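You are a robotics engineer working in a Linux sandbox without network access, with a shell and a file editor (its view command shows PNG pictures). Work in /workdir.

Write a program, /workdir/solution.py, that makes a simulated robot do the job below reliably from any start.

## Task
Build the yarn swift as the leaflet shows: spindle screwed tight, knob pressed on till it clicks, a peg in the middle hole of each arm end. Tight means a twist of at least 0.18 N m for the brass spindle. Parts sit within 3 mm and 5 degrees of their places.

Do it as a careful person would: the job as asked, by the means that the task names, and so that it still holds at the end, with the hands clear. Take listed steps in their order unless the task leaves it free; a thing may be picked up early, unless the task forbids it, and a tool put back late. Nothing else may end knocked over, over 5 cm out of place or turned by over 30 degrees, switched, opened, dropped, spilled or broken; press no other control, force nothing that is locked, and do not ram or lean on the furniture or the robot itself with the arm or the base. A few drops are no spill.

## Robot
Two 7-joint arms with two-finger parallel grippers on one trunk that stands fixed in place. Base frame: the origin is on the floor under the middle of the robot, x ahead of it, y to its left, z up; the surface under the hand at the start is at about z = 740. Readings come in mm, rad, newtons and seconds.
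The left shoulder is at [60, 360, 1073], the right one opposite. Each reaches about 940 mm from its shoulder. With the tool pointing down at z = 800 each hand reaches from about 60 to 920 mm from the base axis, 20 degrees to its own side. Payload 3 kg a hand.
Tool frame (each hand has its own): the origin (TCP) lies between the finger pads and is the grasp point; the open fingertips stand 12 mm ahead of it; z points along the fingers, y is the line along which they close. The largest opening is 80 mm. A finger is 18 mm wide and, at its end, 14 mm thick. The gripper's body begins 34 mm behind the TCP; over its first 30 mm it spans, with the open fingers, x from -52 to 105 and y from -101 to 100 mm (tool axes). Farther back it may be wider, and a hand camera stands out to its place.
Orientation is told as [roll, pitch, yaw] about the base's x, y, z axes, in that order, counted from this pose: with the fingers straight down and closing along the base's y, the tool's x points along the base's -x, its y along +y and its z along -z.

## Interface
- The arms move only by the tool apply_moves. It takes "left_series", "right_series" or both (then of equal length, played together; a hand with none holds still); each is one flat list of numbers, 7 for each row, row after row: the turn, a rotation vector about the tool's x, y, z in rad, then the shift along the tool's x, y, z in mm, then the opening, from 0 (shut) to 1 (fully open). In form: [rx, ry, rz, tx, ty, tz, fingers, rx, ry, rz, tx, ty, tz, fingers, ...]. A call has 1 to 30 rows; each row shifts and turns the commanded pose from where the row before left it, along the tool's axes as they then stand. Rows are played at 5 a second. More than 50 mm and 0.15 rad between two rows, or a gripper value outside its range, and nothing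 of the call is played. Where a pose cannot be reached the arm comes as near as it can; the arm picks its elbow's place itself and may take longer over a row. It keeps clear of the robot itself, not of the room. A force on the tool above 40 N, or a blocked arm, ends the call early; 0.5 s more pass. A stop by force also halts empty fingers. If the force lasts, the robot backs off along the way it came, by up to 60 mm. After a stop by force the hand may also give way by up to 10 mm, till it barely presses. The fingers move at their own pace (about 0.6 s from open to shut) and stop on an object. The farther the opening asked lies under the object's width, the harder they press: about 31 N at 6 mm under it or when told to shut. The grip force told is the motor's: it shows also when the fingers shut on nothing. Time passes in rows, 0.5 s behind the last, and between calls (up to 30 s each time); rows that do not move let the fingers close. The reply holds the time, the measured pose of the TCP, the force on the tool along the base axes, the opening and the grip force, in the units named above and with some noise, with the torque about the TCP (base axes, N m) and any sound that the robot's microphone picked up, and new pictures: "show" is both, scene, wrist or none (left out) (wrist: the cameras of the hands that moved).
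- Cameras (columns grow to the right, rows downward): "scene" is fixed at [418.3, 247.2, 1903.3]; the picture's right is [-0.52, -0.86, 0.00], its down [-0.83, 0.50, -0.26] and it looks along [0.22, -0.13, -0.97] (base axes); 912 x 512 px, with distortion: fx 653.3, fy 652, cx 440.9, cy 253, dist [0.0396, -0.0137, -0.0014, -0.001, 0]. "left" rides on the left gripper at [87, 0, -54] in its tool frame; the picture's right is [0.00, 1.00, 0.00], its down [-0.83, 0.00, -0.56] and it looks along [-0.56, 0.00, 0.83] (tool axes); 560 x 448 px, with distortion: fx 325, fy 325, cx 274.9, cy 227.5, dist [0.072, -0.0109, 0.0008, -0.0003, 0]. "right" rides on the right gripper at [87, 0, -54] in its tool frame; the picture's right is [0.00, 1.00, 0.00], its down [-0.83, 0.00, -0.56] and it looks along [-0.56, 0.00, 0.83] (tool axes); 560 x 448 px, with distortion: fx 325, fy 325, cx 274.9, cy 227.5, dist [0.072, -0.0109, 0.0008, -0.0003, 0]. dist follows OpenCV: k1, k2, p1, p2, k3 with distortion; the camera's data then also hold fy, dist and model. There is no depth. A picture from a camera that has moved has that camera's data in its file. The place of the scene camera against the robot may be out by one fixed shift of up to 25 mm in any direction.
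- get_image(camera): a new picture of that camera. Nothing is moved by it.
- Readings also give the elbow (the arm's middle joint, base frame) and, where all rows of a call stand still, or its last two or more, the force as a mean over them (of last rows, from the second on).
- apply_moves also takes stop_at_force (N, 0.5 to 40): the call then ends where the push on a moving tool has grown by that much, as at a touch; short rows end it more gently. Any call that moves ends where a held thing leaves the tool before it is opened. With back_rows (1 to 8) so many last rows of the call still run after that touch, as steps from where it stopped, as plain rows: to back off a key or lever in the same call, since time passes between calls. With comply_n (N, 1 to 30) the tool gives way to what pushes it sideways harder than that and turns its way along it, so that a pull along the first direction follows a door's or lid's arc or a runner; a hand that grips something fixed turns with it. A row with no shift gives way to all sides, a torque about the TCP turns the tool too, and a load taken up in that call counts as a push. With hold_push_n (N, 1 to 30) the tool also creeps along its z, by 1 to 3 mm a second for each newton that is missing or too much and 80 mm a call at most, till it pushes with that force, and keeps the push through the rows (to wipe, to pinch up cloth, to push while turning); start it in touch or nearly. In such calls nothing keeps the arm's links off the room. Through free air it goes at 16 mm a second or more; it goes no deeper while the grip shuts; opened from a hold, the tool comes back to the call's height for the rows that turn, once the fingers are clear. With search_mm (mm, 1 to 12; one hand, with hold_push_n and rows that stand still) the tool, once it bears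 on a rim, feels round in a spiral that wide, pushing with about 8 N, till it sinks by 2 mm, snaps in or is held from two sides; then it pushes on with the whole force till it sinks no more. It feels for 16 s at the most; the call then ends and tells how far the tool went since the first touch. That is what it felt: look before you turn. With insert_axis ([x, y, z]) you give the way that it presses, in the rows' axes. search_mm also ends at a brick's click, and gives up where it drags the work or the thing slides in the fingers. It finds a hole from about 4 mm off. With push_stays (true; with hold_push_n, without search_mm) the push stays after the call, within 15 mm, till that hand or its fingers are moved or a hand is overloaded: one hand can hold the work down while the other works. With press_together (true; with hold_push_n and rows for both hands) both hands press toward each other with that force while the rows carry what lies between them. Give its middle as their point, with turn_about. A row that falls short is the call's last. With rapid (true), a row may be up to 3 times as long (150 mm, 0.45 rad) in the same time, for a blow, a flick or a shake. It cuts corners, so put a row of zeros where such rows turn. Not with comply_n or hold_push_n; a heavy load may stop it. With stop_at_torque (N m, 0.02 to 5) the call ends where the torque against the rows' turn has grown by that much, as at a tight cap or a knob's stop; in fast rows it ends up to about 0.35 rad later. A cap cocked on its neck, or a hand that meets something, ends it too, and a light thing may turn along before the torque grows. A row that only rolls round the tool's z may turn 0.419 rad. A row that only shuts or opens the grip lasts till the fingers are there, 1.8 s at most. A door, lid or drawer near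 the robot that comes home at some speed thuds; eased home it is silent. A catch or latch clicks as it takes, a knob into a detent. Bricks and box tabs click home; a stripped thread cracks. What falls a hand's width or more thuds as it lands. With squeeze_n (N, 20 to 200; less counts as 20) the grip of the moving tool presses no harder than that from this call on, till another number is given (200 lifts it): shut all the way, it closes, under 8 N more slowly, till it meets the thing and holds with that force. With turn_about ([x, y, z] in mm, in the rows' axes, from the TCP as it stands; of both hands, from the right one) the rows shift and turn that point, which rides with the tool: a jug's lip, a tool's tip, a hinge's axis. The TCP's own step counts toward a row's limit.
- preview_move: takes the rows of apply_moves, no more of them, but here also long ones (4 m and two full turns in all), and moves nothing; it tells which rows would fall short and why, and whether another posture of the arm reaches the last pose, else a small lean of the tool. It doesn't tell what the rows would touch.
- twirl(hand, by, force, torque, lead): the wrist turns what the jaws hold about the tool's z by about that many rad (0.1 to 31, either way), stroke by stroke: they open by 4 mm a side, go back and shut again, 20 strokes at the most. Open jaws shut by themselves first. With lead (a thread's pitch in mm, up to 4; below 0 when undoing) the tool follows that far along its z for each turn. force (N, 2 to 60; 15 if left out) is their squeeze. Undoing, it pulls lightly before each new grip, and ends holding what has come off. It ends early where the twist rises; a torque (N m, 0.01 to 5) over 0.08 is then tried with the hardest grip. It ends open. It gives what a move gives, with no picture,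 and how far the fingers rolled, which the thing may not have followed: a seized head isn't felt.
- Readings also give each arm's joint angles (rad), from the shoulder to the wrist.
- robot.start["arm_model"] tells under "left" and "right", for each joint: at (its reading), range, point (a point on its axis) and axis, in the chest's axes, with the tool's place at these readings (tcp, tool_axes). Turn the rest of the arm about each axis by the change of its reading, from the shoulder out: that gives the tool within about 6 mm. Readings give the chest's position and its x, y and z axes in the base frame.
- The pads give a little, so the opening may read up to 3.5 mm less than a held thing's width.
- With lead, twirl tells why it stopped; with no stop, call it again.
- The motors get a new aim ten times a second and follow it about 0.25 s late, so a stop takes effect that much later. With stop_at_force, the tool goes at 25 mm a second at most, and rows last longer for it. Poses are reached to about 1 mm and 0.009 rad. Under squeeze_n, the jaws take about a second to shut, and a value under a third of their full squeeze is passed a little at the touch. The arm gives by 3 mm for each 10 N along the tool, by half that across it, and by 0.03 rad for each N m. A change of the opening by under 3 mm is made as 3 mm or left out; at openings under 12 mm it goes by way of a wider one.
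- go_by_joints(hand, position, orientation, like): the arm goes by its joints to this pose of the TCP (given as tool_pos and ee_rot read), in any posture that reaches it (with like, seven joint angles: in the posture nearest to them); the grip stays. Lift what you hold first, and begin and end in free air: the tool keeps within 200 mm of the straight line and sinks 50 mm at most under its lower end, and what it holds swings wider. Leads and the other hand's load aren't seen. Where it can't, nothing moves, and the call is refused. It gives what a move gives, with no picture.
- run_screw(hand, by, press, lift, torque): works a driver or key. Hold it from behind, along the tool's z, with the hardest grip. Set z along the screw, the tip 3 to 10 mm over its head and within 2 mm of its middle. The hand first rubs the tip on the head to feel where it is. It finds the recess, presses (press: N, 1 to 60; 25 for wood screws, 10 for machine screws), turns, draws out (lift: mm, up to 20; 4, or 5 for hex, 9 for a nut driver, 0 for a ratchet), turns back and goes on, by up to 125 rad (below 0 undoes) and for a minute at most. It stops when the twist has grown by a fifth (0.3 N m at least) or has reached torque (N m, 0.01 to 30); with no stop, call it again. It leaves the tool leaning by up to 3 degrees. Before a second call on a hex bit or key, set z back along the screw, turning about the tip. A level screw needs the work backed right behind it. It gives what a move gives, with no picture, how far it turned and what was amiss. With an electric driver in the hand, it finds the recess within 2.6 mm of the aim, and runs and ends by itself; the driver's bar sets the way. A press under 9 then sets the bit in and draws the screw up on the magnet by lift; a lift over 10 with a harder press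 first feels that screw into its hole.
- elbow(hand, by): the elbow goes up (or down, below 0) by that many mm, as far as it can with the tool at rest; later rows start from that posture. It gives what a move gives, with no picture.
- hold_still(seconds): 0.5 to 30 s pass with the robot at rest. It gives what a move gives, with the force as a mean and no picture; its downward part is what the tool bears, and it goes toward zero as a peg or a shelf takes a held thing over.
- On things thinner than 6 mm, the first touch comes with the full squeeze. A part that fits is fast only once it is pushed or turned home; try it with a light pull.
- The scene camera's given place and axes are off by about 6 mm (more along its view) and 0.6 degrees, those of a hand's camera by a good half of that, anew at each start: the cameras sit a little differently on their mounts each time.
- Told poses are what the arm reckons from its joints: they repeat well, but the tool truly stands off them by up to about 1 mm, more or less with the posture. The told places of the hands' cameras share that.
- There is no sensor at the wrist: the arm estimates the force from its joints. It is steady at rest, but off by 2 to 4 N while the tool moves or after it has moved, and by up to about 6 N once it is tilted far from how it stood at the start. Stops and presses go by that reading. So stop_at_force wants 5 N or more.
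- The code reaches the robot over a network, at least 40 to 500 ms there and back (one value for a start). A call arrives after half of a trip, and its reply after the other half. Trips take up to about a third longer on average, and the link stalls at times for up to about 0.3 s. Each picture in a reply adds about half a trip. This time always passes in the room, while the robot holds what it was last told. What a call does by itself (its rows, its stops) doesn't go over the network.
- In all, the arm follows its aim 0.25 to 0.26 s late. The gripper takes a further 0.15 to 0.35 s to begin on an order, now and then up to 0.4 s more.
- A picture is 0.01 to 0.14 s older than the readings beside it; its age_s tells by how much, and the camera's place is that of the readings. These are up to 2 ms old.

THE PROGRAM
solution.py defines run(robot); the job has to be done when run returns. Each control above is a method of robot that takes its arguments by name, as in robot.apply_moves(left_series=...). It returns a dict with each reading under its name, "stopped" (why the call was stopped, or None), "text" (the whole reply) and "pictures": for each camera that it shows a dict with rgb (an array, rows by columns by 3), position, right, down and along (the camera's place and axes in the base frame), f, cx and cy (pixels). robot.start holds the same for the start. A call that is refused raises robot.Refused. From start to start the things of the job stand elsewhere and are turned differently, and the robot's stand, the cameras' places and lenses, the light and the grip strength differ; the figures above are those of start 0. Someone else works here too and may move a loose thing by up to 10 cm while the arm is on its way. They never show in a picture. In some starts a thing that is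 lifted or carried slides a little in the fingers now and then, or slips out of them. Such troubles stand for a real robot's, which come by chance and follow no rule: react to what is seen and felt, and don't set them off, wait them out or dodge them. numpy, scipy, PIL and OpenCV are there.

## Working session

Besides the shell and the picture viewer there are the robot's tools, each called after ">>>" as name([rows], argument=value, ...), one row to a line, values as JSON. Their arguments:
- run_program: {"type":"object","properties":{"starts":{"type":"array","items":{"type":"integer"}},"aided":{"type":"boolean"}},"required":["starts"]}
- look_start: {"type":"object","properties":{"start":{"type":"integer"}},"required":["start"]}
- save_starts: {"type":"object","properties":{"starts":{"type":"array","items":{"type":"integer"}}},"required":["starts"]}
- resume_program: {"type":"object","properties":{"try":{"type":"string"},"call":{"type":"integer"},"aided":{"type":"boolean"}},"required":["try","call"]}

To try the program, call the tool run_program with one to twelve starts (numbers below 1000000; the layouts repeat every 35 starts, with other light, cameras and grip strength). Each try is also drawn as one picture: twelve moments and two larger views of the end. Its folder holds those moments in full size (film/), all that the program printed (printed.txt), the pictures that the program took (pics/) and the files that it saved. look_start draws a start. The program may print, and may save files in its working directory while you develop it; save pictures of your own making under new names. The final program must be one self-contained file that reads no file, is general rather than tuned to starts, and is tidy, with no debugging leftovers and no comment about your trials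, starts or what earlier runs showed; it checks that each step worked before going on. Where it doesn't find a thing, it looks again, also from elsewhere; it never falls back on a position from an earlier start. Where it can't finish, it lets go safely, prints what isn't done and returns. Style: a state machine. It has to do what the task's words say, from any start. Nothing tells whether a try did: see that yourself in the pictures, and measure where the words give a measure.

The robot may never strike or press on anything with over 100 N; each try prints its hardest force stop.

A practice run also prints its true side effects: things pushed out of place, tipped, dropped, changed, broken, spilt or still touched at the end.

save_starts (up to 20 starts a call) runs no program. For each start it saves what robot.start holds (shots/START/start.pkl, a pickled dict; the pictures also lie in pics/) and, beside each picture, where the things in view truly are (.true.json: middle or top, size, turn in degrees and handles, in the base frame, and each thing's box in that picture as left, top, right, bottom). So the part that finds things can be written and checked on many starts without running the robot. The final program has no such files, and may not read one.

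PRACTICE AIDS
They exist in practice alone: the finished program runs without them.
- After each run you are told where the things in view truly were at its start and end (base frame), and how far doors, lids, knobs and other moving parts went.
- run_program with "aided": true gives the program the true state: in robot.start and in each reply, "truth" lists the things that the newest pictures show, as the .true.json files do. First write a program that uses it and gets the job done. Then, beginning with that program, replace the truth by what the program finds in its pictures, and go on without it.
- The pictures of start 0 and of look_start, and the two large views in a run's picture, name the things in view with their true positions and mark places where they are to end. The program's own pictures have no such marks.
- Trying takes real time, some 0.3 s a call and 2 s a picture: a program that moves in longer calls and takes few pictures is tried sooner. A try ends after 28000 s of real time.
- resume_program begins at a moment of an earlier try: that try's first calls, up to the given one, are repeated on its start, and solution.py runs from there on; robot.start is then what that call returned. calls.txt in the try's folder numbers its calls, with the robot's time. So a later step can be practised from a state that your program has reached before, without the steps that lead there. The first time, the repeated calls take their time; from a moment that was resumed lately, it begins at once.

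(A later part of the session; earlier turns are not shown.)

```bash
cd /workdir; cat src/30_reach.py src/35_plan.py src/40_arm.py
```

```text
# ---------------------------------------------------------------- reach and clearance

UPPER_ARM_LENGTH, FOREARM_LENGTH, FOREARM_KINK = 326.6, 392.8, 0.212
WRIST_BEHIND, WRIST_ASIDE = 207.0, 88.0
# Balls that enclose the wrist, with a margin: offsets along the forearm and along the hinge, and radius.
WRIST_BALLS = np.array([(0, 0, 66), (0, 70, 66), (-90, 85, 50), (-150, 10, 66)])


class Posture:
    """How an arm with its elbow up stands for each of a stack of tool poses."""

    def __init__(self, arm, tools):
        tools = np.asarray(tools).reshape(-1, 4, 4)
        fingers = tools[:, :3, 2]
        flange = tools[:, :3, 3] - WRIST_BEHIND * fingers
        self.wrist = flange
        for _ in range(3):
            line = self.wrist - arm.shoulder
            self.stretch = np.linalg.norm(line, axis=1)
            opposite = (FOREARM_LENGTH ** 2 + self.stretch ** 2 - UPPER_ARM_LENGTH ** 2) / (2 * FOREARM_LENGTH * self.stretch)
            dip = (np.arccos(np.clip(opposite, -1, 1)) + FOREARM_KINK - np.arcsin(line[:, 2] / self.stretch))[:, None]
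            outward = unit(line * (1, 1, 0))
            self.forearm = np.cos(dip) * outward - np.sin(dip) * UP
            aside = unit((self.forearm * fingers).sum(1, keepdims=True) * fingers - self.forearm)
            self.wrist = flange + WRIST_ASIDE * aside
        self.hinge = np.cross(fingers, aside)
        self.bend = (fingers * (-np.sin(dip) * outward - np.cos(dip) * UP)).sum(1)
        roll = -np.arctan2((aside * tools[:, :3, 1]).sum(1), (aside * tools[:, :3, 0]).sum(1))
        middle = arm.roll_range.mean()
        self.roll = middle + wrap(roll - middle)
        self.roll_left = np.ptp(arm.roll_range) / 2 - abs(self.roll - middle)

    def possible(self):
        """Whether work can be done there, with some reach to spare for corrections."""
        return (self.stretch < 717.5) & (self.stretch > 250) & (self.bend > 0.08) & (self.roll_left > 0.2)

    def passable(self):
        return (self.stretch < 721) & (self.stretch > 240) & (self.bend > 0.01) & (self.roll_left > 0.06)

    def strain(self):
        return (np.interp(self.stretch, (685, 705, 717), (0, 1, 5)) + np.clip(0.7 - self.roll_left, 0, None) * 3
                + np.clip(0.35 - self.bend, 0, None) * 5)


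GRIPPER = Shape(PLASTIC, [box((-25, 25), (-104, 104), (-140, -31), PLASTIC),
                          box((-55, -20), (-19, 19), (-79, -41), PLASTIC),
                          box((20, 116), (-19, 19), (-84, -44), PLASTIC),
                          Solid(np.r_[52 * circle(12) - 100 * UP, 52 * circle(12) - 295 * UP], PLASTIC)])


class Obstacles:
    """Points on everything that a hand, and what it holds, has to keep clear of."""

    def __init__(self, things, table):
        self.points = np.vstack([np.zeros((0, 3))] + [carry(thing.at, thing.shape.skin) for thing in things])
        self.table = table

    def clearance(self, things, within=12.0, floating=()):
        """The least gap from the things to the obstacles, the walls and the table."""
        least = within
        for thing in things:
            corners = carry(thing.at, thing.shape.corners)
            low, high = corners.min(0), corners.max(0)
            least = min(least, low[1] - self.table.right + 5, self.table.left - high[1] + 5)
            if thing not in floating:
                least = min(least, low[2] - self.table.z)
            near = self.points[((self.points > low - within) & (self.points < high + within)).all(1)]
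            if len(near) and least > -2:
                least = min(least, thing.shape.gap_to(carry(inverse(thing.at), near), within).min())
        return least

    def clear_of_arm(self, arm, tool):
        """Whether the wrist keeps well away from all this, and from where the other hand waits."""
        posture, radii = Posture(arm, tool), WRIST_BALLS[:, 2]
        middles = posture.wrist + WRIST_BALLS[:, :2] @ np.r_[posture.forearm, posture.hinge]
        tall = self.points[self.points[:, 2] > (middles[:, 2] - radii).min()]
        gaps = (middles[:, 2] - self.table.z, middles[:, 1] - self.table.right + 15, self.table.left + 15 - middles[:, 1],
                *np.linalg.norm(tall[:, None] - middles, axis=2))
        own = np.r_[middles, carry(tool, np.outer((0, -120, -260), UP))][:, :2]
        other = self.table.parking(-arm.side)[:2, 3]
        return (gaps > radii).all() and -arm.side * tool[1, 3] < 220 and np.linalg.norm(own - other, axis=1).min() > 215

    def room(self, arm, tool, width):
        """The widest gap beside each pad that a hand has at a grasp (0: none), and a cost of crowding."""
        body = self.clearance([Thing("gripper", GRIPPER, tool)])
        if body > 1 and self.clear_of_arm(arm, tool):
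            for gap, margin, cost in ((10, 5, 0), (6, 3, 0.7), (3.5, 1.5, 2.5), (2, 0.7, 6)):
                fingers = fingers_at(tool, width + 2 * gap)
                if lowest(fingers) < self.table.z + 1.5:
                    break
                if self.clearance(fingers, margin + 1, fingers) > margin:
                    return gap, cost + (12 - body) / 3
        return 0, np.inf


def gripper_at(tool, opening):
    return [Thing("gripper", GRIPPER, tool), *fingers_at(tool, opening)]


def lowest(things):
    return min(carry(thing.at, thing.shape.corners)[:, 2].min() for thing in things)

# ---------------------------------------------------------------- planning grasps

# One way for an arm to have a part in its fingers: the poses of tool and part, and the room beside each pad.
Hold = namedtuple("Hold", "cost arm grasp tool at gap")
STAGING_COST = 7.0


def holds(keys, shape, at, obstacles, askew=(0.0,)):
    """The best hold on a shape at a pose for each pair of arm and grasp that has one.

    Fingers that come askew by an angle turn the part into line as they shut.
    """
    found = {}
    skews = np.array([about("z", angle) for angle in askew])
    skew = np.repeat(np.abs(askew), len(shape.spins))
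    for arm in dict.fromkeys(arm for arm, _ in keys):
        grasps = [grasp for owner, grasp in keys if owner is arm]
        square = at @ shape.spins @ np.array([grasp.tool for grasp in grasps])[:, None]
        tools = np.tile(square, (1, len(askew), 1, 1))
        tools[..., :3, :3] = np.repeat(skews, len(shape.spins), 0)[:, :3, :3] @ tools[..., :3, :3]
        posture, cant = Posture(arm, tools), abs(tools[..., 2, 1])
        usable = (posture.possible() & Posture(arm, raised(tools)).possible()).reshape(cant.shape)
        usable &= (tools[..., 2, 2] < 0.05) & (cant < (0.75 if isinstance(shape, Bar) else 0.3))
        strain = (posture.strain() + 0.25 * abs(posture.roll)).reshape(cant.shape) + 1 + tools[..., 2, 2] + 10 * (cant + skew)
        for g, grasp in enumerate(grasps):
            best = None
            for i in sorted(np.flatnonzero(usable[g]), key=strain[g].__getitem__):
                cost = grasp.cost + strain[g, i]
                if best and best.cost <= cost:
                    break
                gap, crowding = obstacles.room(arm, tools[g, i], grasp.width + 35 * skew[i])
                if gap and (not best or cost + crowding < best.cost):
                    spun = at @ shape.spins[i % len(shape.spins)]
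                    best = Hold(cost + crowding, arm, grasp, tools[g, i], spun, gap + 17.5 * skew[i])
            if best:
                found[arm, grasp] = best
    return found


def best_pair(first, second):
    """The cheapest two holds, one from each place, with the same arm and grasp."""
    pairs = [(hold.cost + second[key].cost - hold.grasp.cost, hold, second[key])
             for key, hold in first.items() if key in second]
    return min(pairs, key=lambda pair: pair[0], default=(np.inf, None, None))


def open_spots(arms, obstacles, reach, count):
    """Bare spots on the table that the arms reach easily, the roomiest first and well spread."""
    spots = PLAN[::8, ::8].reshape(-1, 3) + obstacles.table.z * UP
    distances = np.array([np.linalg.norm((spots - arm.shoulder)[:, :2], axis=1) for arm in arms])
    keep = (distances.min(0) < 720) & (obstacles.table.inset_at(spots) > 60)
    spots, distances = spots[keep], distances[:, keep]
    room = np.minimum(cKDTree(obstacles.points[:, :2]).query(spots[:, :2])[0], obstacles.table.inset_at(spots))
    merit = np.minimum(room, reach + 60) - 0.15 * np.clip(distances - 680, 0, 200).sum(0)
    chosen = []
    for spot in spots[np.argsort(-merit)]:
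        if len(chosen) < count and all(np.linalg.norm(spot - other) > 60 for other in chosen):
            chosen.append(spot)
    return chosen


def stages(arms, shape, obstacles):
    """Poses on the table at which a part may be put down to be gripped anew."""
    for spot in open_spots(arms, obstacles, np.linalg.norm(shape.corners, axis=1).max(), 14):
        for rest in shape.rests[:1 if isinstance(shape, Bar) else 2]:
            turns = 1 if isinstance(shape, Turned) and tilt_of(rest.at) < 0.1 else 8
            for yaw in np.arange(turns) * (PI if isinstance(shape, Bar) else 2 * PI) / turns:
                part = Thing("staged", shape, flat(*spot, yaw) @ rest.at)
                on_table = obstacles.table.inset_at(carry(part.at, shape.corners)).min() > 20
                if on_table and obstacles.clearance([part], floating=[part]) > 10:
                    yield part.at


def plan_carry(arms, thing, goal, obstacles, reserved, held=None, regrip=False):
    """The first carry on a part's way to its goal: hold at the start, hold at the end, end pose.

    For a regrip, or where no grasp serves at both places, the part goes by way of stages on the
    table, which keep clear of what is reserved as well.  A part in a hand starts from that hold.
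    The carry of an overturned bar has no end, for the bar has to change hands first.
    """
    shape = thing.shape
    keys = list(itertools.product(arms, shape.grasps))
    at_start = {(held.arm, held.grasp): held} if held else holds(keys, shape, thing.at, obstacles)
    if not at_start:
        at_start = holds(list(itertools.product(arms, shape.far_grasps)), shape, thing.at, obstacles, np.arange(-4, 5) / 10)
    at_goal = holds([key for key in keys if key[1].firm], shape, goal, obstacles)
    if not at_start or not at_goal:
        return None
    if all(grasp.quarters for _, grasp in at_start):
        return min(at_start.values(), key=lambda hold: hold.cost), None, None
    cost, pick, place = best_pair(at_start, at_goal)
    best = cost + 100 * regrip, pick, place, goal
    floor = min(hold.cost for hold in at_start.values()) + min(hold.cost for hold in at_goal.values()) + STAGING_COST
    halfway = []
    for stage in stages(arms, shape, reserved):
        if best[0] < floor + 2 + len(halfway) / 15:
            break
        at_stage = holds([*at_start | at_goal], shape, stage, obstacles)
        cost, pick, place = best_pair(at_start, at_stage)
        halfway.append((cost, pick, place, stage))
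        cost += best_pair(at_stage, at_goal)[0] + STAGING_COST
        if cost < best[0]:
            best = cost, pick, place, stage
    if not np.isfinite(best[0]):
        changed = [way for way in halfway if abs(way[3][2, 2] - thing.at[2, 2]) > 0.5 and way[1]]
        best = min(changed or halfway, key=lambda way: way[0], default=best)
    return best[1:] if np.isfinite(best[0]) else None


def plan_meeting(giver, taker, others, table):
    """Where one hand can pass an overturned bar on by a face nearer its top: its pose, the other's hold."""
    shape, quarters = giver.load.shape, giver.hold.grasp.quarters
    keys = [(taker, grasp) for grasp in shape.grasps if abs(grasp.quarters) < abs(quarters)]
    obstacles, ways = Obstacles(others, table), []
    for x, height, swivel, yaw in itertools.product((560, 630, 700), (120, 170, 220), (0, 0.3, -0.3), (0, PI)):
        at = flat(x, 0, table.z + height, swivel) @ about("x", -giver.side * PI / 4) @ about("z", yaw) @ shape.rests[quarters].at
        tool = at @ inverse(giver.in_hand)
        posture, hand = Posture(giver, tool), giver.hand_at(tool)
        if posture.possible()[0] and obstacles.clearance(hand, 26) > 25 and obstacles.clear_of_arm(giver, tool):
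            for hold in holds(keys, shape, at, Obstacles(others + hand[:3], table)).values():
                ways.append((hold.cost + posture.strain()[0] + height / 50 + 5 * abs(swivel), tool, hold))
    if not ways:
        raise Trouble(f"the hands cannot meet to turn the {giver.load.name} over")
    return min(ways, key=lambda way: way[0])[1:]


def plan_drag(arms, part, obstacles):
    """How shut fingertips can slide a part nearer and into the open: arm, tool pose on top of it, shift."""
    pieces = [carry(part.at, solid.corners) for solid in part.shape.solids]
    tops = np.array([(*corners.mean(0)[:2], corners[:, 2].max()) for corners in pieces])
    ways = []
    for arm, top, lean in itertools.product(arms, tops[tops[:, 2] > tops[:, 2].max() - 1], np.arange(0, 1.1, 0.15)):
        tool = tool_at((0, 0, 0), math.atan2(*(top - arm.shoulder)[1::-1]), -lean)
        tool = shift(*top - carry(tool, (-9.5 * (lean > 0), 0, 12))) @ tool
        for step in 65 * circle(12):
            path = [shift(*share * step) @ tool for share in (0, 0.5, 1)]
            if Posture(arm, [raised(tool), *path]).possible().all() and all(obstacles.room(arm, there, 0)[0] for there in path):
                moved = [Thing("moved", part.shape, shift(*share * step) @ part.at) for share in (0.3, 0.6, 1)]
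                room = sum(obstacles.clearance([thing], 15, moved) for thing in moved)
                distance = np.linalg.norm((top + step - arm.shoulder)[:2])
                if obstacles.table.inset_at(moved[-1].at[:3, 3]) > 50:
                    ways.append((max(distance, 700) / 10 - room / 5 + 2 * lean, arm, tool, step))
    if not ways:
        raise Trouble(f"no hand gets at the {part.name}")
    return min(ways, key=lambda way: way[0])[1:]


def choose_site(arms, foot, others, table, former):
    """The pose of the lower foot at which the swift has the most room and both arms reach it."""
    points = np.vstack([carry(thing.at, thing.shape.skin) for thing in others])
    low = cKDTree(points[:, :2])
    tall = cKDTree(points[points[:, 2] > table.z + 45][:, :2])
    here = [(*foot.at[:2, 3], yaw_of(foot.at))]
    sites = np.array(here + list(itertools.product(range(440, 760, 15), range(-300, 300, 15), np.arange(12) * PI / 12)))
    middles = sites[:, :2]
    spokes = sites[:, 2, None] + np.arange(4) * PI / 2
    spokes = np.stack([np.cos(spokes), np.sin(spokes)], -1)
    feet = middles[:, None, None] + spokes[:, :, None] * np.array([0, 30, 60, 85, 100])[:, None]
    holes = middles[:, None] + 110 * spokes
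    room = low.query(feet, distance_upper_bound=120)[0].min((1, 2)) - 23
    reach = [np.linalg.norm(middles - arm.shoulder[:2], axis=1) for arm in arms]
    peg_reach = np.linalg.norm(holes - arms[-1].shoulder[:2], axis=2).max(1)
    cost = (np.clip(50 - room, 0, None) / 10 + (room < 8) * 100
            + np.clip(290 - tall.query(middles)[0], 0, None) / 15
            + np.clip(80 - table.inset_at(holes).min(1), 0, None) / 10 + (table.inset_at(holes).min(1) < 12) * 100
            + sum(np.clip(distance - 710, 0, None) for distance in reach) / 15
            + np.clip(peg_reach - 750, 0, None) / 10)
    cost[0] -= 2 if former is None else 6
    x, y, yaw = sites[cost.argmin()]
    return flat(x, y, table.z, yaw)


# ---------------------------------------------------------------- one arm

FULL_OPENING = 80.0
GIVE = 0.35  # mm that the arm yields for each newton


class Arm:
    """One arm: its latest readings, its camera, the part that it holds, and its plain moves."""

    def __init__(self, robot, name):
        self.robot, self.name, self.camera = robot, name, Camera()
        model = robot.start["arm_model"][name]
        self.shoulder = np.add(model["point"][0], robot.start["chest position"])
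        self.side = np.sign(self.shoulder[1])
        self.roll_range = np.sort(np.sign(np.dot(model["axis"][6], model["tool_axes"][2])) * np.array(model["range"][6]))
        self.load = self.in_hand = self.hold = None
        self.opening, self.clicks, self.blocked = FULL_OPENING, 0, False
        self.read(robot.start)
        self.first_view = self.view_in(robot.start)
        self.eye = inverse(self.tool) @ self.first_view.told

    def read(self, reply):
        turn = Rotation.from_euler("xyz", reply[self.name + "_ee_rot"]).as_rotvec()
        self.tool = pose(reply[self.name + "_tool_pos"], turn) @ DOWN
        self.width = reply[self.name + "_gripper_width"]
        self.force = np.array(reply[self.name + "_contact_force"])
        self.moment = np.array(reply[self.name + "_moment"])
        self.joints = np.array(reply[self.name + "_joint angles"])
        self.clicks += bool(re.search("heard:.*(snap|click)", reply["text"]))
        if self.load:
            self.load.at = self.tool @ self.in_hand
        return reply["stopped"]

    def view_in(self, reply):
        return View(reply["pictures"][self.name], self.camera, fingers_at(self.tool, self.width))

    def picture(self):
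        return self.view_in(self.robot.get_image(camera=self.name))

    def view_from(self, tool):
        return self.first_view.imagined(tool @ self.eye, self.hand_at(tool)[1:])

    def hand_at(self, tool):
        """The hand and its load, with the tool at a pose."""
        hand = gripper_at(tool, max(self.width, self.opening))
        return hand + [Thing("load", self.load.shape, tool @ self.in_hand)] if self.load else hand

    def sweep(self, start, end, stride=40.0):
        """Poses from start to end; the roll goes the way round that the last joint allows."""
        rolls = Posture(self, [start, end]).roll
        swing = unit(np.cross(start[:3, 2], end[:3, 2])) * math.acos(np.clip(start[:3, 2] @ end[:3, 2], -1, 1))
        line = end[:3, 3] - start[:3, 3]
        for count in itertools.count(int(np.linalg.norm(line) / stride) + 1):
            shares = np.arange(1, count + 1) / count
            tools = np.array([shift(*start[:3, 3] + share * line) @ pose(turn=share * swing) @ shift(*-start[:3, 3]) @ start
                              for share in shares])
            lacking = np.interp(shares, (0, 1), rolls) - Posture(self, tools).roll
            tools = [tool @ about("z", angle) for tool, angle in zip(tools, lacking)]
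            if count > 90 or max(apart(a, b)[1] for a, b in zip([start, *tools], tools)) < 0.13:
                return tools

    def play(self, tools, **options):
        """Takes the tool through the poses; returns why it was stopped, if it was."""
        steps = [inverse(a) @ b for a, b in zip([self.tool, *tools], tools)]
        rows = [[*turn_of(step), *step[:3, 3], self.opening / FULL_OPENING] for step in steps]
        for first in range(0, len(rows), 30):
            options[self.name + "_series"] = np.ravel(rows[first:first + 30]).tolist()
            stopped = self.read(self.robot.apply_moves(**options))
            if self.load and self.width < self.hold.grasp.width - 6:
                part, self.load = self.load, None
                part.lose()
                raise Trouble(f"the {part.name} slipped out of the fingers")
            if stopped:
                return stopped
        return None

    def follow(self, tools):
        """A move through free air that has to arrive."""
        stopped = self.play([*tools, tools[-1]])
        self.blocked = bool(stopped) or apart(self.tool, tools[-1])[0] > 6
        if self.blocked:
            raise Trouble(f"the {self.name} hand did not get through: {stopped or 'out of reach'}")

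    def move(self, goal):
        self.follow(self.sweep(self.tool, goal))

    def untwist(self):
        """Trades the upper arm's twist for a turn of the shoulder; the tool stays where it is."""
        self.read(self.robot.elbow(hand=self.name, by=200))
        like = self.joints * (1, 0, 0, 1, 1, 1, 1) + np.eye(7)[0] * self.joints[2]
        angles = Rotation.from_matrix((self.tool @ inverse(DOWN))[:3, :3]).as_euler("xyz")
        self.read(self.robot.go_by_joints(hand=self.name, position=self.tool[:3, 3].tolist(),
                                          orientation=angles.tolist(), like=like.tolist()))

    def settle(self, goal, tip):
        """Small moves until the point of the tool that belongs at tip is there."""
        point = carry(inverse(goal), tip)
        for _ in range(3):
            miss, askew = tip - carry(self.tool, point), apart(self.tool, goal)[1] > 0.01
            if np.linalg.norm(miss[:2]) < 0.3 and not askew:
                break
            self.move(goal if askew else shift(*miss) @ self.tool)

    def feel(self, goal, force, stride=5.0):
        """A slow move that ends at a touch; returns whether it did."""
        return bool(self.play(self.sweep(self.tool, goal, stride), stop_at_force=force))

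    def press(self, force, rows, **options):
        """Presses straight down, however the tool leans."""
        self.play([self.tool] * rows, hold_push_n=force, insert_axis=(-self.tool[2, :3]).tolist(), **options)

    def push_along(self, step, force):
        """Shifts the tool while it presses straight down."""
        self.play(self.sweep(self.tool, shift(*step) @ self.tool, 6), hold_push_n=force, insert_axis=(-self.tool[2, :3]).tolist())

    def ease_off(self):
        """Takes back what the arm has given under its push."""
        if self.force[2] > 6:
            self.play([shift(z=GIVE * self.force[2]) @ self.tool])

    def roll(self, angle, stride, lead=0.0, **options):
        """Turns about the tool's z and advances by lead for each rad."""
        angles = np.linspace(0, angle, math.ceil(abs(angle) / stride - 1e-6) + 1)[1:]
        if self.play([self.tool @ pose((0, 0, lead * a), (0, 0, a)) for a in angles], **options):
            raise Trouble(f"the {self.name} hand was stopped in its turn")

    def reach_for(self, part, tool, opening):
        """Brings the fingers from hovering down around a part."""
        self.opening = min(opening, FULL_OPENING)
        self.follow([raised(tool)] * 3)
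        if self.feel(tool, 10):
            raise Trouble(f"the fingers met something on their way to the {part.name}")

    def grip(self, part, width):
        self.set_opening(0)
        if not width - 5 < self.width < width + 3.5:
            raise Trouble(f"the fingers missed the {part.name}")

    def set_opening(self, opening, **options):
        self.opening = min(opening, FULL_OPENING)
        self.play([self.tool], **options)

    def take(self, part, hold):
        self.load, self.in_hand, self.hold = part, inverse(self.tool) @ part.at, hold
        part.on, part.held = None, True

    def withdraw(self, gap):
        """Lets go and takes the hand up."""
        start = self.tool
        if self.load:
            self.load.held, self.load = False, None
        self.set_opening(self.width + 2 * gap)
        self.feel(raised(start, 30), 15)
        self.opening = FULL_OPENING
        self.play([*self.sweep(self.tool, raised(start)), raised(start)])
```

```bash
cd /workdir; cat src/50_scene.py src/60_work.py
```

```text
# ---------------------------------------------------------------- what stands where

GOOD_MATCH = {BRASS: 0.3, WALNUT: 0.45, BEECH: 0.45, RED: 0.45}


class Scene:
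    """The things on the table, as far as the pictures have shown them."""

    def __init__(self):
        self.table = Table(740.0)
        self.leaflet, self.yarn = Thing("leaflet", LEAFLET), Thing("yarn", YARN_BALL)
        self.block = Thing("block", BLOCK)
        self.lower_foot, self.upper_foot = Thing("lower foot", LOWER_FOOT), Thing("upper foot", UPPER_FOOT)
        self.lower_arm, self.upper_arm = Thing("lower arm", LOWER_ARM), Thing("upper arm", UPPER_ARM)
        self.spindle, self.knob = Thing("spindle", SPINDLE), Thing("knob", KNOB)
        self.pegs = [Thing("peg", PEG) for _ in PEG_SLOTS]
        self.bars = [self.lower_foot, self.upper_foot, self.lower_arm, self.upper_arm]
        self.parts = [self.lower_foot, self.upper_foot, self.spindle, self.lower_arm, self.upper_arm, self.knob, *self.pegs]
        self.pin_in_doubt = False

    def known(self, *without):
        things = (self.leaflet, self.yarn, self.block, *self.parts)
        return [thing for thing in things if thing.at is not None and not thing.held and thing not in without]

    def group(self, thing):
        """A thing and all that rides on it."""
        return [thing] + [rider for part in self.parts if part.on is thing for rider in self.group(part)]

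    def put(self, thing, at):
        motion = at @ inverse(thing.at)
        for member in self.group(thing):
            member.at = motion @ member.at

    def calibrate(self, views, reaches):
        """Fits the cameras' mounts, the table's height and all the parts to the views at once."""
        things = self.known(self.leaflet, self.yarn)
        height = Freedom(things, (0, 0, 20, 0, 0, 0), np.eye(4))
        freedoms = [sliding(*self.group(thing)) for thing in things if thing.on is None]
        freedoms += [MountFreedom(camera) for camera in {view.camera: None for view in views}]
        fit(views, things, [height, *freedoms, *map(JitterFreedom, views)], self.known(), reaches)
        self.table.z += height.moved[2]

    def find_block(self, views):
        """The pegs tell the block from anything else, and which way round it stands."""
        self.block.at = None
        scene, best = self.known(), 0.0
        for score, at in search(views, BLOCK, scene, self.table, BLOCK.rests):
            block = Thing("trial", BLOCK, at)
            chosen = best_views(views, block, scene, 4)
            redness = np.mean([filling(chosen, Thing("trial", PEG, at @ slot), [*scene, block]) for slot in PEG_SLOTS])
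            if redness > -0.15 and score + 2 * redness > best:
                best, self.block.at = score + 2 * redness, at
        if self.block.at is not None:
            for peg, slot in zip(self.pegs, PEG_SLOTS):
                peg.at, peg.on = self.block.at @ slot, self.block

    def find_bystanders(self, views):
        """The ball of yarn, and the leaflet by its lower edge, which faces the robot."""
        self.leaflet.at = self.yarn.at = None
        covers, z = [view.cover(()) for view in views], self.table.z
        wool = np.where(self.table.inset > 0, plan_view(views, covers, YARN, z + 5), -0.5)
        for x, y, _ in peaks(wool, 70, 70, 1):
            self.yarn.at = flat(x, y, z)
        paper = np.where(self.table.inset > 40, plan_view(views, covers, PAPER, z), -0.5)
        for x, y, yaw in peaks(np.minimum(paper, -np.roll(paper, int(30 / CELL), 0)), 420, 30, 1):
            self.leaflet.at = flat(x, y, z, wrap(yaw - PI / 2, PI)) @ shift(-15)
            fit(views, [self.leaflet], [sliding(self.leaflet)], self.known(), (16, 8, 4, 2))

    def find(self, part, views, strictness=1.0, as_laid_out=False):
        """Searches for a part on the whole table, and where it may sit in something."""
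        part.lose()
        scene, needed = self.known(), strictness * GOOD_MATCH[part.shape.stuff]
        rests = part.shape.rests[:1] if as_laid_out else part.shape.rests
        matches = [(score, at, None) for score, at in search(views, part.shape, scene, self.table, rests, not as_laid_out)]
        for seat, taker in self.seats(part) + self.slots(part) + self.perches(part):
            chosen = best_views(views, Thing("trial", part.shape, seat), scene, 4)
            score, at = try_pose(chosen, part.shape, seat, scene, (4, 2) if taker else (12, 6, 3, 2), not taker)
            if apart(seat, at)[0] < (2.5 if taker else 4) and score > needed:
                matches.append((score + 0.15 * bool(taker), at, taker))
        if not as_laid_out and all(match[0] < needed + 0.2 for match in matches):
            matches += self.matches_on_top(part.shape, views)
        score, at, on = max(matches, key=lambda match: match[0], default=(0, None, None))
        if score > needed:
            part.at, part.on = at, on
            if part is self.spindle and tilt_of(at) > 1:
                self.orient_spindle(best_views(views, part, scene, 3))

    def matches_on_top(self, shape, views):
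        """Where a shape may have come to lie on the block, on other bars or on the swift."""
        scene, matches = self.known(), []
        for level in (21, 70) if self.lower_arm.on else (21,):
            for score, at in search(views, shape, scene, self.table, shape.rests, level=level)[:3]:
                at = propped(shape, shift(z=-6) @ at, scene, self.table)
                if at is not None and score > 0.2:
                    chosen = best_views(views, Thing("trial", shape, at), scene, 4)
                    score, at = try_pose(chosen, shape, at, scene, (12, 6, 3, 2), True)
                    matches.append((0.85 * score, at, None))
        return matches

    def top_board(self, root):
        """What best shows where a stack stands."""
        return [root, *(thing for thing in self.group(root) if thing in self.bars)][-1]

    def find_group(self, root, views):
        """Searches for the block or the swift by its topmost board; it is taken to have turned little."""
        top, before = self.top_board(root), root.at
        was, rest = top.at, top.shape.rests[0]._replace(yaws=1)
        matches = search(views, top.shape, self.known(*self.group(root)), self.table, [rest], level=max(was[2, 3] - self.table.z, 0))
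        turns = (0, PI / 2) if top in (self.upper_foot, self.upper_arm) else (0,)
        for (_, at), turn in itertools.product(matches, turns):
            yaw = yaw_of(was) + wrap(yaw_of(at) + turn - yaw_of(was), PI)
            self.put(root, flat(*at[:3, 3], yaw) @ inverse(was) @ before)
            if abs(yaw - yaw_of(was)) < PI / (2 * len(turns)) and self.track(top, views):
                return True
        self.put(root, before)
        return False

    def check(self, thing, views):
        """Whether a thing is where it should be; None where the views cannot tell."""
        chosen = best_views(views, thing, self.known(thing), 3)
        if chosen and vagueness([Edges(view, thing, self.known()) for view in chosen], thing.at[:3, 3]) < 0.6:
            return self.track(thing, chosen)
        return None

    def refresh(self, views):
        """Checks all that the views should show and searches for the rest; returns what is missing."""
        missing = []
        for root in [thing for thing in self.known(self.leaflet, self.yarn) if not thing.on]:
            top = self.top_board(root)
            if self.check(top, views) is False:
                if root in self.parts and len(self.group(root)) == 1:
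                    root.lose()
                elif not self.find_group(root, views):
                    missing.append(root)
                    continue
            for rider in self.group(top)[1:]:
                if self.check(rider, views) is False:
                    rider.lose()
        for part in self.parts:
            if part.at is None:
                self.find(part, views)
        return missing + [part for part in self.parts if part.at is None]

    def orient_spindle(self, views):
        """Turns the lying spindle's long pin to the end that shows one, and notes if that is in doubt."""
        scene, merits = self.known(self.spindle), []
        ways = self.spindle.at, self.spindle.at @ END_FOR_END
        for at in ways:
            contrast = pin_contrast(views, at, scene)
            tip = carry(at, [(0, 0, 58)])
            buried = any(thing.shape.gap_to(carry(inverse(thing.at), tip), 5)[0] < -1 for thing in scene)
            merits.append(-1 if buried else 0.22 if contrast is None else contrast)
        self.spindle.at, self.pin_in_doubt = ways[np.argmax(merits)], np.ptp(merits) < 0.15

    def survey(self, views):
        """Finds everything roughly, calibrates the cameras on it, and finds it again."""
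        self.table.trace(views)
        for parts, strictness, reaches in ((self.bars, 0.1, (8, 5, 3, 2)), ([*self.bars, self.knob, self.spindle], 1, (3, 2))):
            for part in self.parts:
                part.lose()
            self.find_bystanders(views)
            self.find_block(views)
            for part in parts:
                self.find(part, views, strictness, as_laid_out=True)
            self.calibrate(views, reaches)

    def track(self, thing, views, turns=()):
        """Corrects the pose of a thing and of all that it is joined to; returns whether it was there."""
        root = thing
        while root.on:
            root = root.on
        group = self.group(root)
        before = [member.at for member in group]
        best = GOOD_MATCH[thing.shape.stuff], before

        def plays(ways):
            return [Freedom(self.group(member), np.multiply(member.shape.play, ways), member.at) for member in group[1:]]

        if isinstance(root.shape, Turned) and tilt_of(root.at) > 1:
            turns = (0.2, -0.2)
        for turn, widely in ((0, False), *((turn, True) for turn in (0, *turns))):
            if best[0] < 0.7:
                middle = carry(root.at, root.shape.core.mean(0))
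                self.put(root, flat(*middle, turn) @ shift(*-middle) @ root.at)
                if widely:
                    fit(views, group, [sliding(*group), *plays((0, 0, 0, 0, 0, 1))], self.known(), (12, 6, 3))
                freedom = Freedom(group, (1.5, 1.5, 0, 0, 0, 0.02), shift(*root.at[:3, 3]))
                all_edges = fit(views, group, [freedom, *plays(1)], self.known(), (4, 2.5, 2))
                score = support(edges for edges in all_edges if edges.thing is thing) - 0.03 * widely
                if score > best[0]:
                    best = score, [member.at for member in group]
                for member, at in zip(group, before):
                    member.at = at
        for member, at in zip(group, best[1]):
            member.at = at
        return best[1] is not before

    def swift(self):
        return self.group(self.lower_foot)

    def seats(self, part):
        """Where a part can go on the swift as that stands now, each with the part that takes it."""
        swift = self.swift()
        below = self.knob if part in self.pegs else self.parts[self.parts.index(part) - 1]
        if part is self.lower_foot or below not in swift or below.at is None or below.held:
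            return []
        if part is self.upper_foot:
            return [(below.at @ about("z", PI / 2), below)]
        if part is self.spindle:
            return [(below.at @ shift(z=height), below) for height in (25.5, 23, 20)]
        if part in self.pegs:
            holes = [(arm.at @ shift(side * 110, 0, 18), arm) for arm in (self.lower_arm, self.upper_arm) for side in (1, -1)]
            return sorted(self.vacant(holes), key=lambda hole: -hole[0][0, 3])
        x, y = carry(self.spindle.at, (0, 0, 50))[:2]
        yaw = yaw_of(self.lower_arm.at) + PI / 2 if part is self.upper_arm else yaw_of(self.lower_foot.at)
        return [(flat(x, y, self.table.z + (74 if part is self.knob else 52), yaw), below)]

    def slots(self, part):
        """Where a part may stand in the block."""
        slots = PEG_SLOTS if part in self.pegs else [SPINDLE_SLOT] if part is self.spindle else []
        return [] if self.block.at is None else self.vacant([(self.block.at @ slot, self.block) for slot in slots])

    def perches(self, part):
        """How the spindle may lean in the foot's hole when it has missed the nut."""
        if part is not self.spindle or not self.seats(part):
            return []
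        return [(self.upper_foot.at @ spin @ pose((0, 0, 15), (0, 0.16, 0)) @ shift(z=10.5), None) for spin in spins(6)]

    def vacant(self, holes):
        return [hole for hole in holes if all(apart(hole[0], peg.at)[0] > 10 for peg in self.pegs if peg.on)]

    def track_load(self, arm, view):
        """Corrects how a part sits in the fingers; a slide or swing in them has to show clearly."""
        part, before = arm.load, arm.load.at
        frame, up = arm.tool.copy(), way_up(arm.tool)
        frame[:3, 0], frame[:3, 2] = np.cross(frame[:3, 1], up), up
        slack, swing = 1.0 if isinstance(part.shape, Bar) else 0.2, 0.004 if part.shape is PEG else 0.1

        def match(drop, spread, reaches):
            part.at = shift(*-drop * up) @ before
            all_edges = fit([view], [part], [Freedom([part], spread, frame)], [*self.known(), part], reaches)
            return *agreement(all_edges, part), part.at

        share, count, at = match(0, (0.5 * slack, 0.7, 0.3, 0.003, 0.004, 0.003), (5, 3, 2))
        for drop in (0, 5, 10):
            if share < 0.75:
                better, new_count, slid = match(drop, (2 * slack, 0.7, 3, 0.005, swing, 0.01), (16, 8, 4, 2.5))
                if better > 0.6 and (better - share) * min(count, new_count, 100) > 20:
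                    share, at = better, slid
        part.at = at if share > 0.3 else before
        arm.take(part, arm.hold)
        return share


# ---------------------------------------------------------------- looking, picking and placing

class Worker:
    """Looks, picks and places with one hand at a time; the other waits out of the way."""

    def __init__(self, robot):
        self.arms = [Arm(robot, name) for name in HANDS]
        self.scene = Scene()

    def obstacles(self, *without):
        return Obstacles(self.scene.known(*without), self.scene.table)

    def parked(self, arm):
        return apart(arm.tool, self.scene.table.parking(arm.side))[0] < 30

    def park(self, arm):
        """Takes an arm out of the way, by feel if need be, and there undoes any twist of its upper arm."""
        goal = self.scene.table.parking(arm.side)
        if not self.parked(arm):
            try:
                way = self.route(arm, goal)
            except Trouble:
                arm.feel(shift(z=max(goal[2, 3] - arm.tool[2, 3], 0)) @ arm.tool, 12)
                arm.feel(goal, 12)
            else:
                arm.follow(way)
        if abs(arm.joints[2]) > 0.6:
            arm.untwist()

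    def route(self, arm, goal):
        """The lowest clear way up, across and down; an empty hand stays above all loose things."""
        obstacles = self.obstacles()
        floor = self.scene.table.z + (45 if arm.load else 125)
        heights = np.arange(min(arm.tool[2, 3], goal[2, 3]), floor + 300, 20)
        for margin, height in itertools.product((18, 8, 3), heights):
            start, end = (shift(z=max(height - tool[2, 3], 0)) @ tool for tool in (arm.tool, goal))
            across = [start, *arm.sweep(start, end, 25)]
            hands = [arm.hand_at(tool) for tool in across]
            if (min(map(lowest, hands)) > floor
                    and Posture(arm, across).passable().all()
                    and all(obstacles.clearance(hand, margin + 1) > margin and obstacles.clear_of_arm(arm, tool)
                            for hand, tool in zip(hands, across))):
                corners = [arm.tool, start, end, goal]
                return [tool for a, b in zip(corners, corners[1:]) if sum(apart(a, b)) > 0.01 for tool in arm.sweep(a, b)]
        raise Trouble(f"the {arm.name} hand has no clear way")

    def travel(self, arm, goal):
        for other in self.arms:
            if other is not arm or abs(arm.joints[2]) > 1.5:
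                self.park(other)
        distance, angle = apart(arm.tool, goal)
        try:
            way = arm.sweep(arm.tool, goal) if distance < 10 and angle < 0.15 else self.route(arm, goal)
        except Trouble:
            self.park(arm)
            way = self.route(arm, goal)
        arm.follow(way)

    def aimed(self, arm, point, yaw, pitch, distance):
        """The tool pose from which the hand's camera has a point in the middle of its picture."""
        tool = tool_at((0, 0, 0), yaw, pitch)
        return shift(*point - carry(tool @ arm.eye, (0, 0, distance))) @ tool

    def look(self, arm):
        view = arm.picture()
        if arm.load:
            self.scene.track_load(arm, view)
            view.hand = arm.hand_at(arm.tool)[1:]
        return view

    def scan(self):
        """Pictures of the whole table from high up, with each camera from several sides."""
        views, z = [], self.scene.table.z
        for arm in self.arms:
            arm.opening = FULL_OPENING
            arm.move(shift(z=max(z + 260 - arm.tool[2, 3], 0)) @ arm.tool)
            arm.move(tool_at((400, 1.05 * arm.shoulder[1], z + 320)))
        for arm in self.arms:
            side, rest = arm.side, arm.tool
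            middle = np.array([700, 50 + 250 * side, z])
            tools = [tool_at((610, y * side, z + 340), 0, 0.35) for y in (370, 50)]
            tools += [self.aimed(arm, middle, yaw * side, pitch, 320) for yaw, pitch in ((-1.3, 0.25), (0, -0.1), (1.2, 0.25))]
            for tool in tools:
                arm.move(tool)
                views.append(self.look(arm))
            arm.move(rest)
        return views

    def study(self, point, radius, count, earlier=()):
        """Pictures from the free viewpoints that add the most to what is seen around a point."""
        arms = [arm for arm in self.arms if arm.load] or self.arms
        obstacles, floor = self.obstacles(), self.scene.table.z + 128
        targets = point + radius * np.r_[circle(12), 0.6 * circle(8), 0.2 * circle(3)]
        screens = [thing for thing in self.scene.known() if np.linalg.norm(thing.at[:3, 3] - point) > 35]
        choices = []
        for arm, yaw, pitch, far in itertools.product(arms, np.arange(12) * PI / 6, (0, 0.25, 0.5), (0, 60, 130)):
            for aside in (-100, 100) if arm.load else (0,):
                tool = self.aimed(arm, point, yaw, pitch, 210 + 0.6 * radius + far) @ shift(y=aside)
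                posture, hand = Posture(arm, tool), arm.hand_at(tool)
                if (posture.possible()[0] and lowest(hand) > floor and obstacles.clearance(hand, 26) > 25
                        and obstacles.clear_of_arm(arm, tool)):
                    view = arm.view_from(tool)
                    cost = posture.strain()[0] + far / 80 - 2 * pitch + self.parked(arm)
                    choices.append((cost, arm, tool, view.at[:3, 3], view.sees(targets, screens)))
        views = list(earlier)
        while choices and len(views) < len(earlier) + count:
            worth = 6 / len(targets) / (1 + sum(view.sees(targets, screens) for view in views))
            eyes = np.array([point] + [view.at[:3, 3] for view in views])
            choices.sort(key=lambda choice: choice[0] - np.sum(worth * choice[4])
                         + np.clip(150 - np.linalg.norm(eyes - choice[3], axis=1), 0, None).sum() / 30)
            _, arm, tool, _, _ = choices.pop(0)
            self.travel(arm, tool)
            views.append(self.look(arm))
        return views[len(earlier):]

    def pick(self, part, hold):
        """Takes a part up; returns False, untouched, where it no longer lies as planned."""
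        arm, scene = hold.arm, self.scene
        part.at = hold.at
        self.travel(arm, raised(hold.tool))
        view = self.look(arm)
        if not scene.track(part, [view]):
            part.lose()
            raise Trouble(f"the {part.name} is not where it was")
        if part is scene.spindle and tilt_of(part.at) > 1 and scene.pin_in_doubt:
            scene.orient_spindle([view])
        tool = part.at @ inverse(hold.at) @ hold.tool
        distance, angle = apart(hold.tool, tool)
        if distance > 4 or angle > 0.1 or Posture(arm, tool).stretch[0] > 719:
            return False
        arm.reach_for(part, tool, hold.grasp.width + 2 * hold.gap)
        arm.grip(part, hold.grasp.width)
        part.at = tool @ inverse(hold.grasp.tool)
        arm.take(part, hold)
        arm.feel(shift(z=25) @ arm.tool, 25)
        arm.move(shift(z=60) @ tool)
        self.look(arm)
        return True

    def sight(self, arm, tool, target, point):
        """The shift of a tool pose that best shows a point of a target past the held part."""
        obstacles, others = self.obstacles(), self.scene.known()
        ahead = unit((tool @ arm.eye)[:3, 2] * (1, 1, 0))
        choices = []
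        for back, aside, up in itertools.product((-30, 0, 30, 60, 90), (-40, 0, 40), (10, 40, 70)):
            there = shift(*aside * np.cross(UP, ahead) - back * ahead + up * UP) @ tool
            hand = arm.hand_at(there)
            if Posture(arm, there).possible()[0] and obstacles.clearance(hand, 11) > 10 and obstacles.clear_of_arm(arm, there):
                edges = Edges(arm.view_from(there), target, others)
                choices.append((vagueness([edges], point) + math.hypot(back, aside, up) / 1500, there))
        return min(choices, key=lambda choice: choice[0], default=(0, raised(tool)))[1]

    def line_up(self, arm, spin, height):
        """Brings the held part to a height above its seat; returns the tool's pose at the seat."""
        scene, part = self.scene, arm.load

        def seated():
            return scene.seats(part)[0][0] @ spin @ inverse(arm.in_hand)

        seat, taker = scene.seats(part)[0]
        self.travel(arm, self.sight(arm, shift(z=height) @ seated(), taker, seat[:3, 3]))
        if not scene.track(taker, [self.look(arm)]):
            raise Trouble(f"the {taker.name} is not where it was")
        arm.move(shift(z=arm.tool[2, 3] - seated()[2, 3]) @ seated())
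        if arm.feel(shift(z=height) @ seated(), 12):
            raise Trouble(f"the {part.name} met something on its way down")
        self.look(arm)
        tip = carry(shift(z=height) @ scene.seats(part)[0][0], (0, 0, part.shape.corners[:, 2].min()))
        arm.settle(shift(z=height) @ seated(), tip)
        return seated()

    def lower(self, arm, tool, play, beyond=4.0):
        """Lowers the held part till it bears, feeling for the way in if that is more than play too high.

        The spindle would swing in the fingers if it were dragged, so it taps around instead.
        """
        tapping = arm.load.shape is SPINDLE
        arm.feel(shift(z=-beyond) @ tool, 8, 2.0)
        for aside in (np.zeros(3), *1.4 * circle(5)) if tapping else (np.zeros(3),):
            if arm.tool[2, 3] > tool[2, 3] + play:
                if tapping:
                    arm.move(shift(*aside + (arm.tool[2, 3] - tool[2, 3] + 2) * UP) @ tool)
                else:
                    arm.press(10, 3, search_mm=3)
                arm.feel(shift(z=tool[2, 3] - beyond - arm.tool[2, 3]) @ arm.tool, 9, 2.0)
        return arm.tool[2, 3] - tool[2, 3]

    def widest_swing(self, point, width, obstacles):
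        """The arm that can roll the farthest with its fingers down around a point: arm, first pose, angle."""
        swings = []
        for arm in self.arms:
            middle = tool_at(point) @ about("z", -Posture(arm, tool_at(point)).roll[0])
            tools = [middle @ about("z", roll) for roll in np.arange(arm.roll_range[0] + 0.3, arm.roll_range[1] - 0.3, 0.2)]
            posture = Posture(arm, [*tools, *raised(tools)])
            clear = posture.possible().reshape(2, -1).all(0) & [obstacles.room(arm, tool, width)[0] >= 6 for tool in tools]
            for usable, run in itertools.groupby(zip(clear, tools), key=lambda pair: pair[0]):
                run = [tool for _, tool in run]
                if usable and len(run) > 3:
                    swings.append((len(run) - posture.stretch[0] / 50, arm, run[0], 0.2 * (len(run) - 1)))
        if not swings:
            raise Trouble("no hand has room to turn the spindle")
        return max(swings, key=lambda swing: swing[0])[1:]
```

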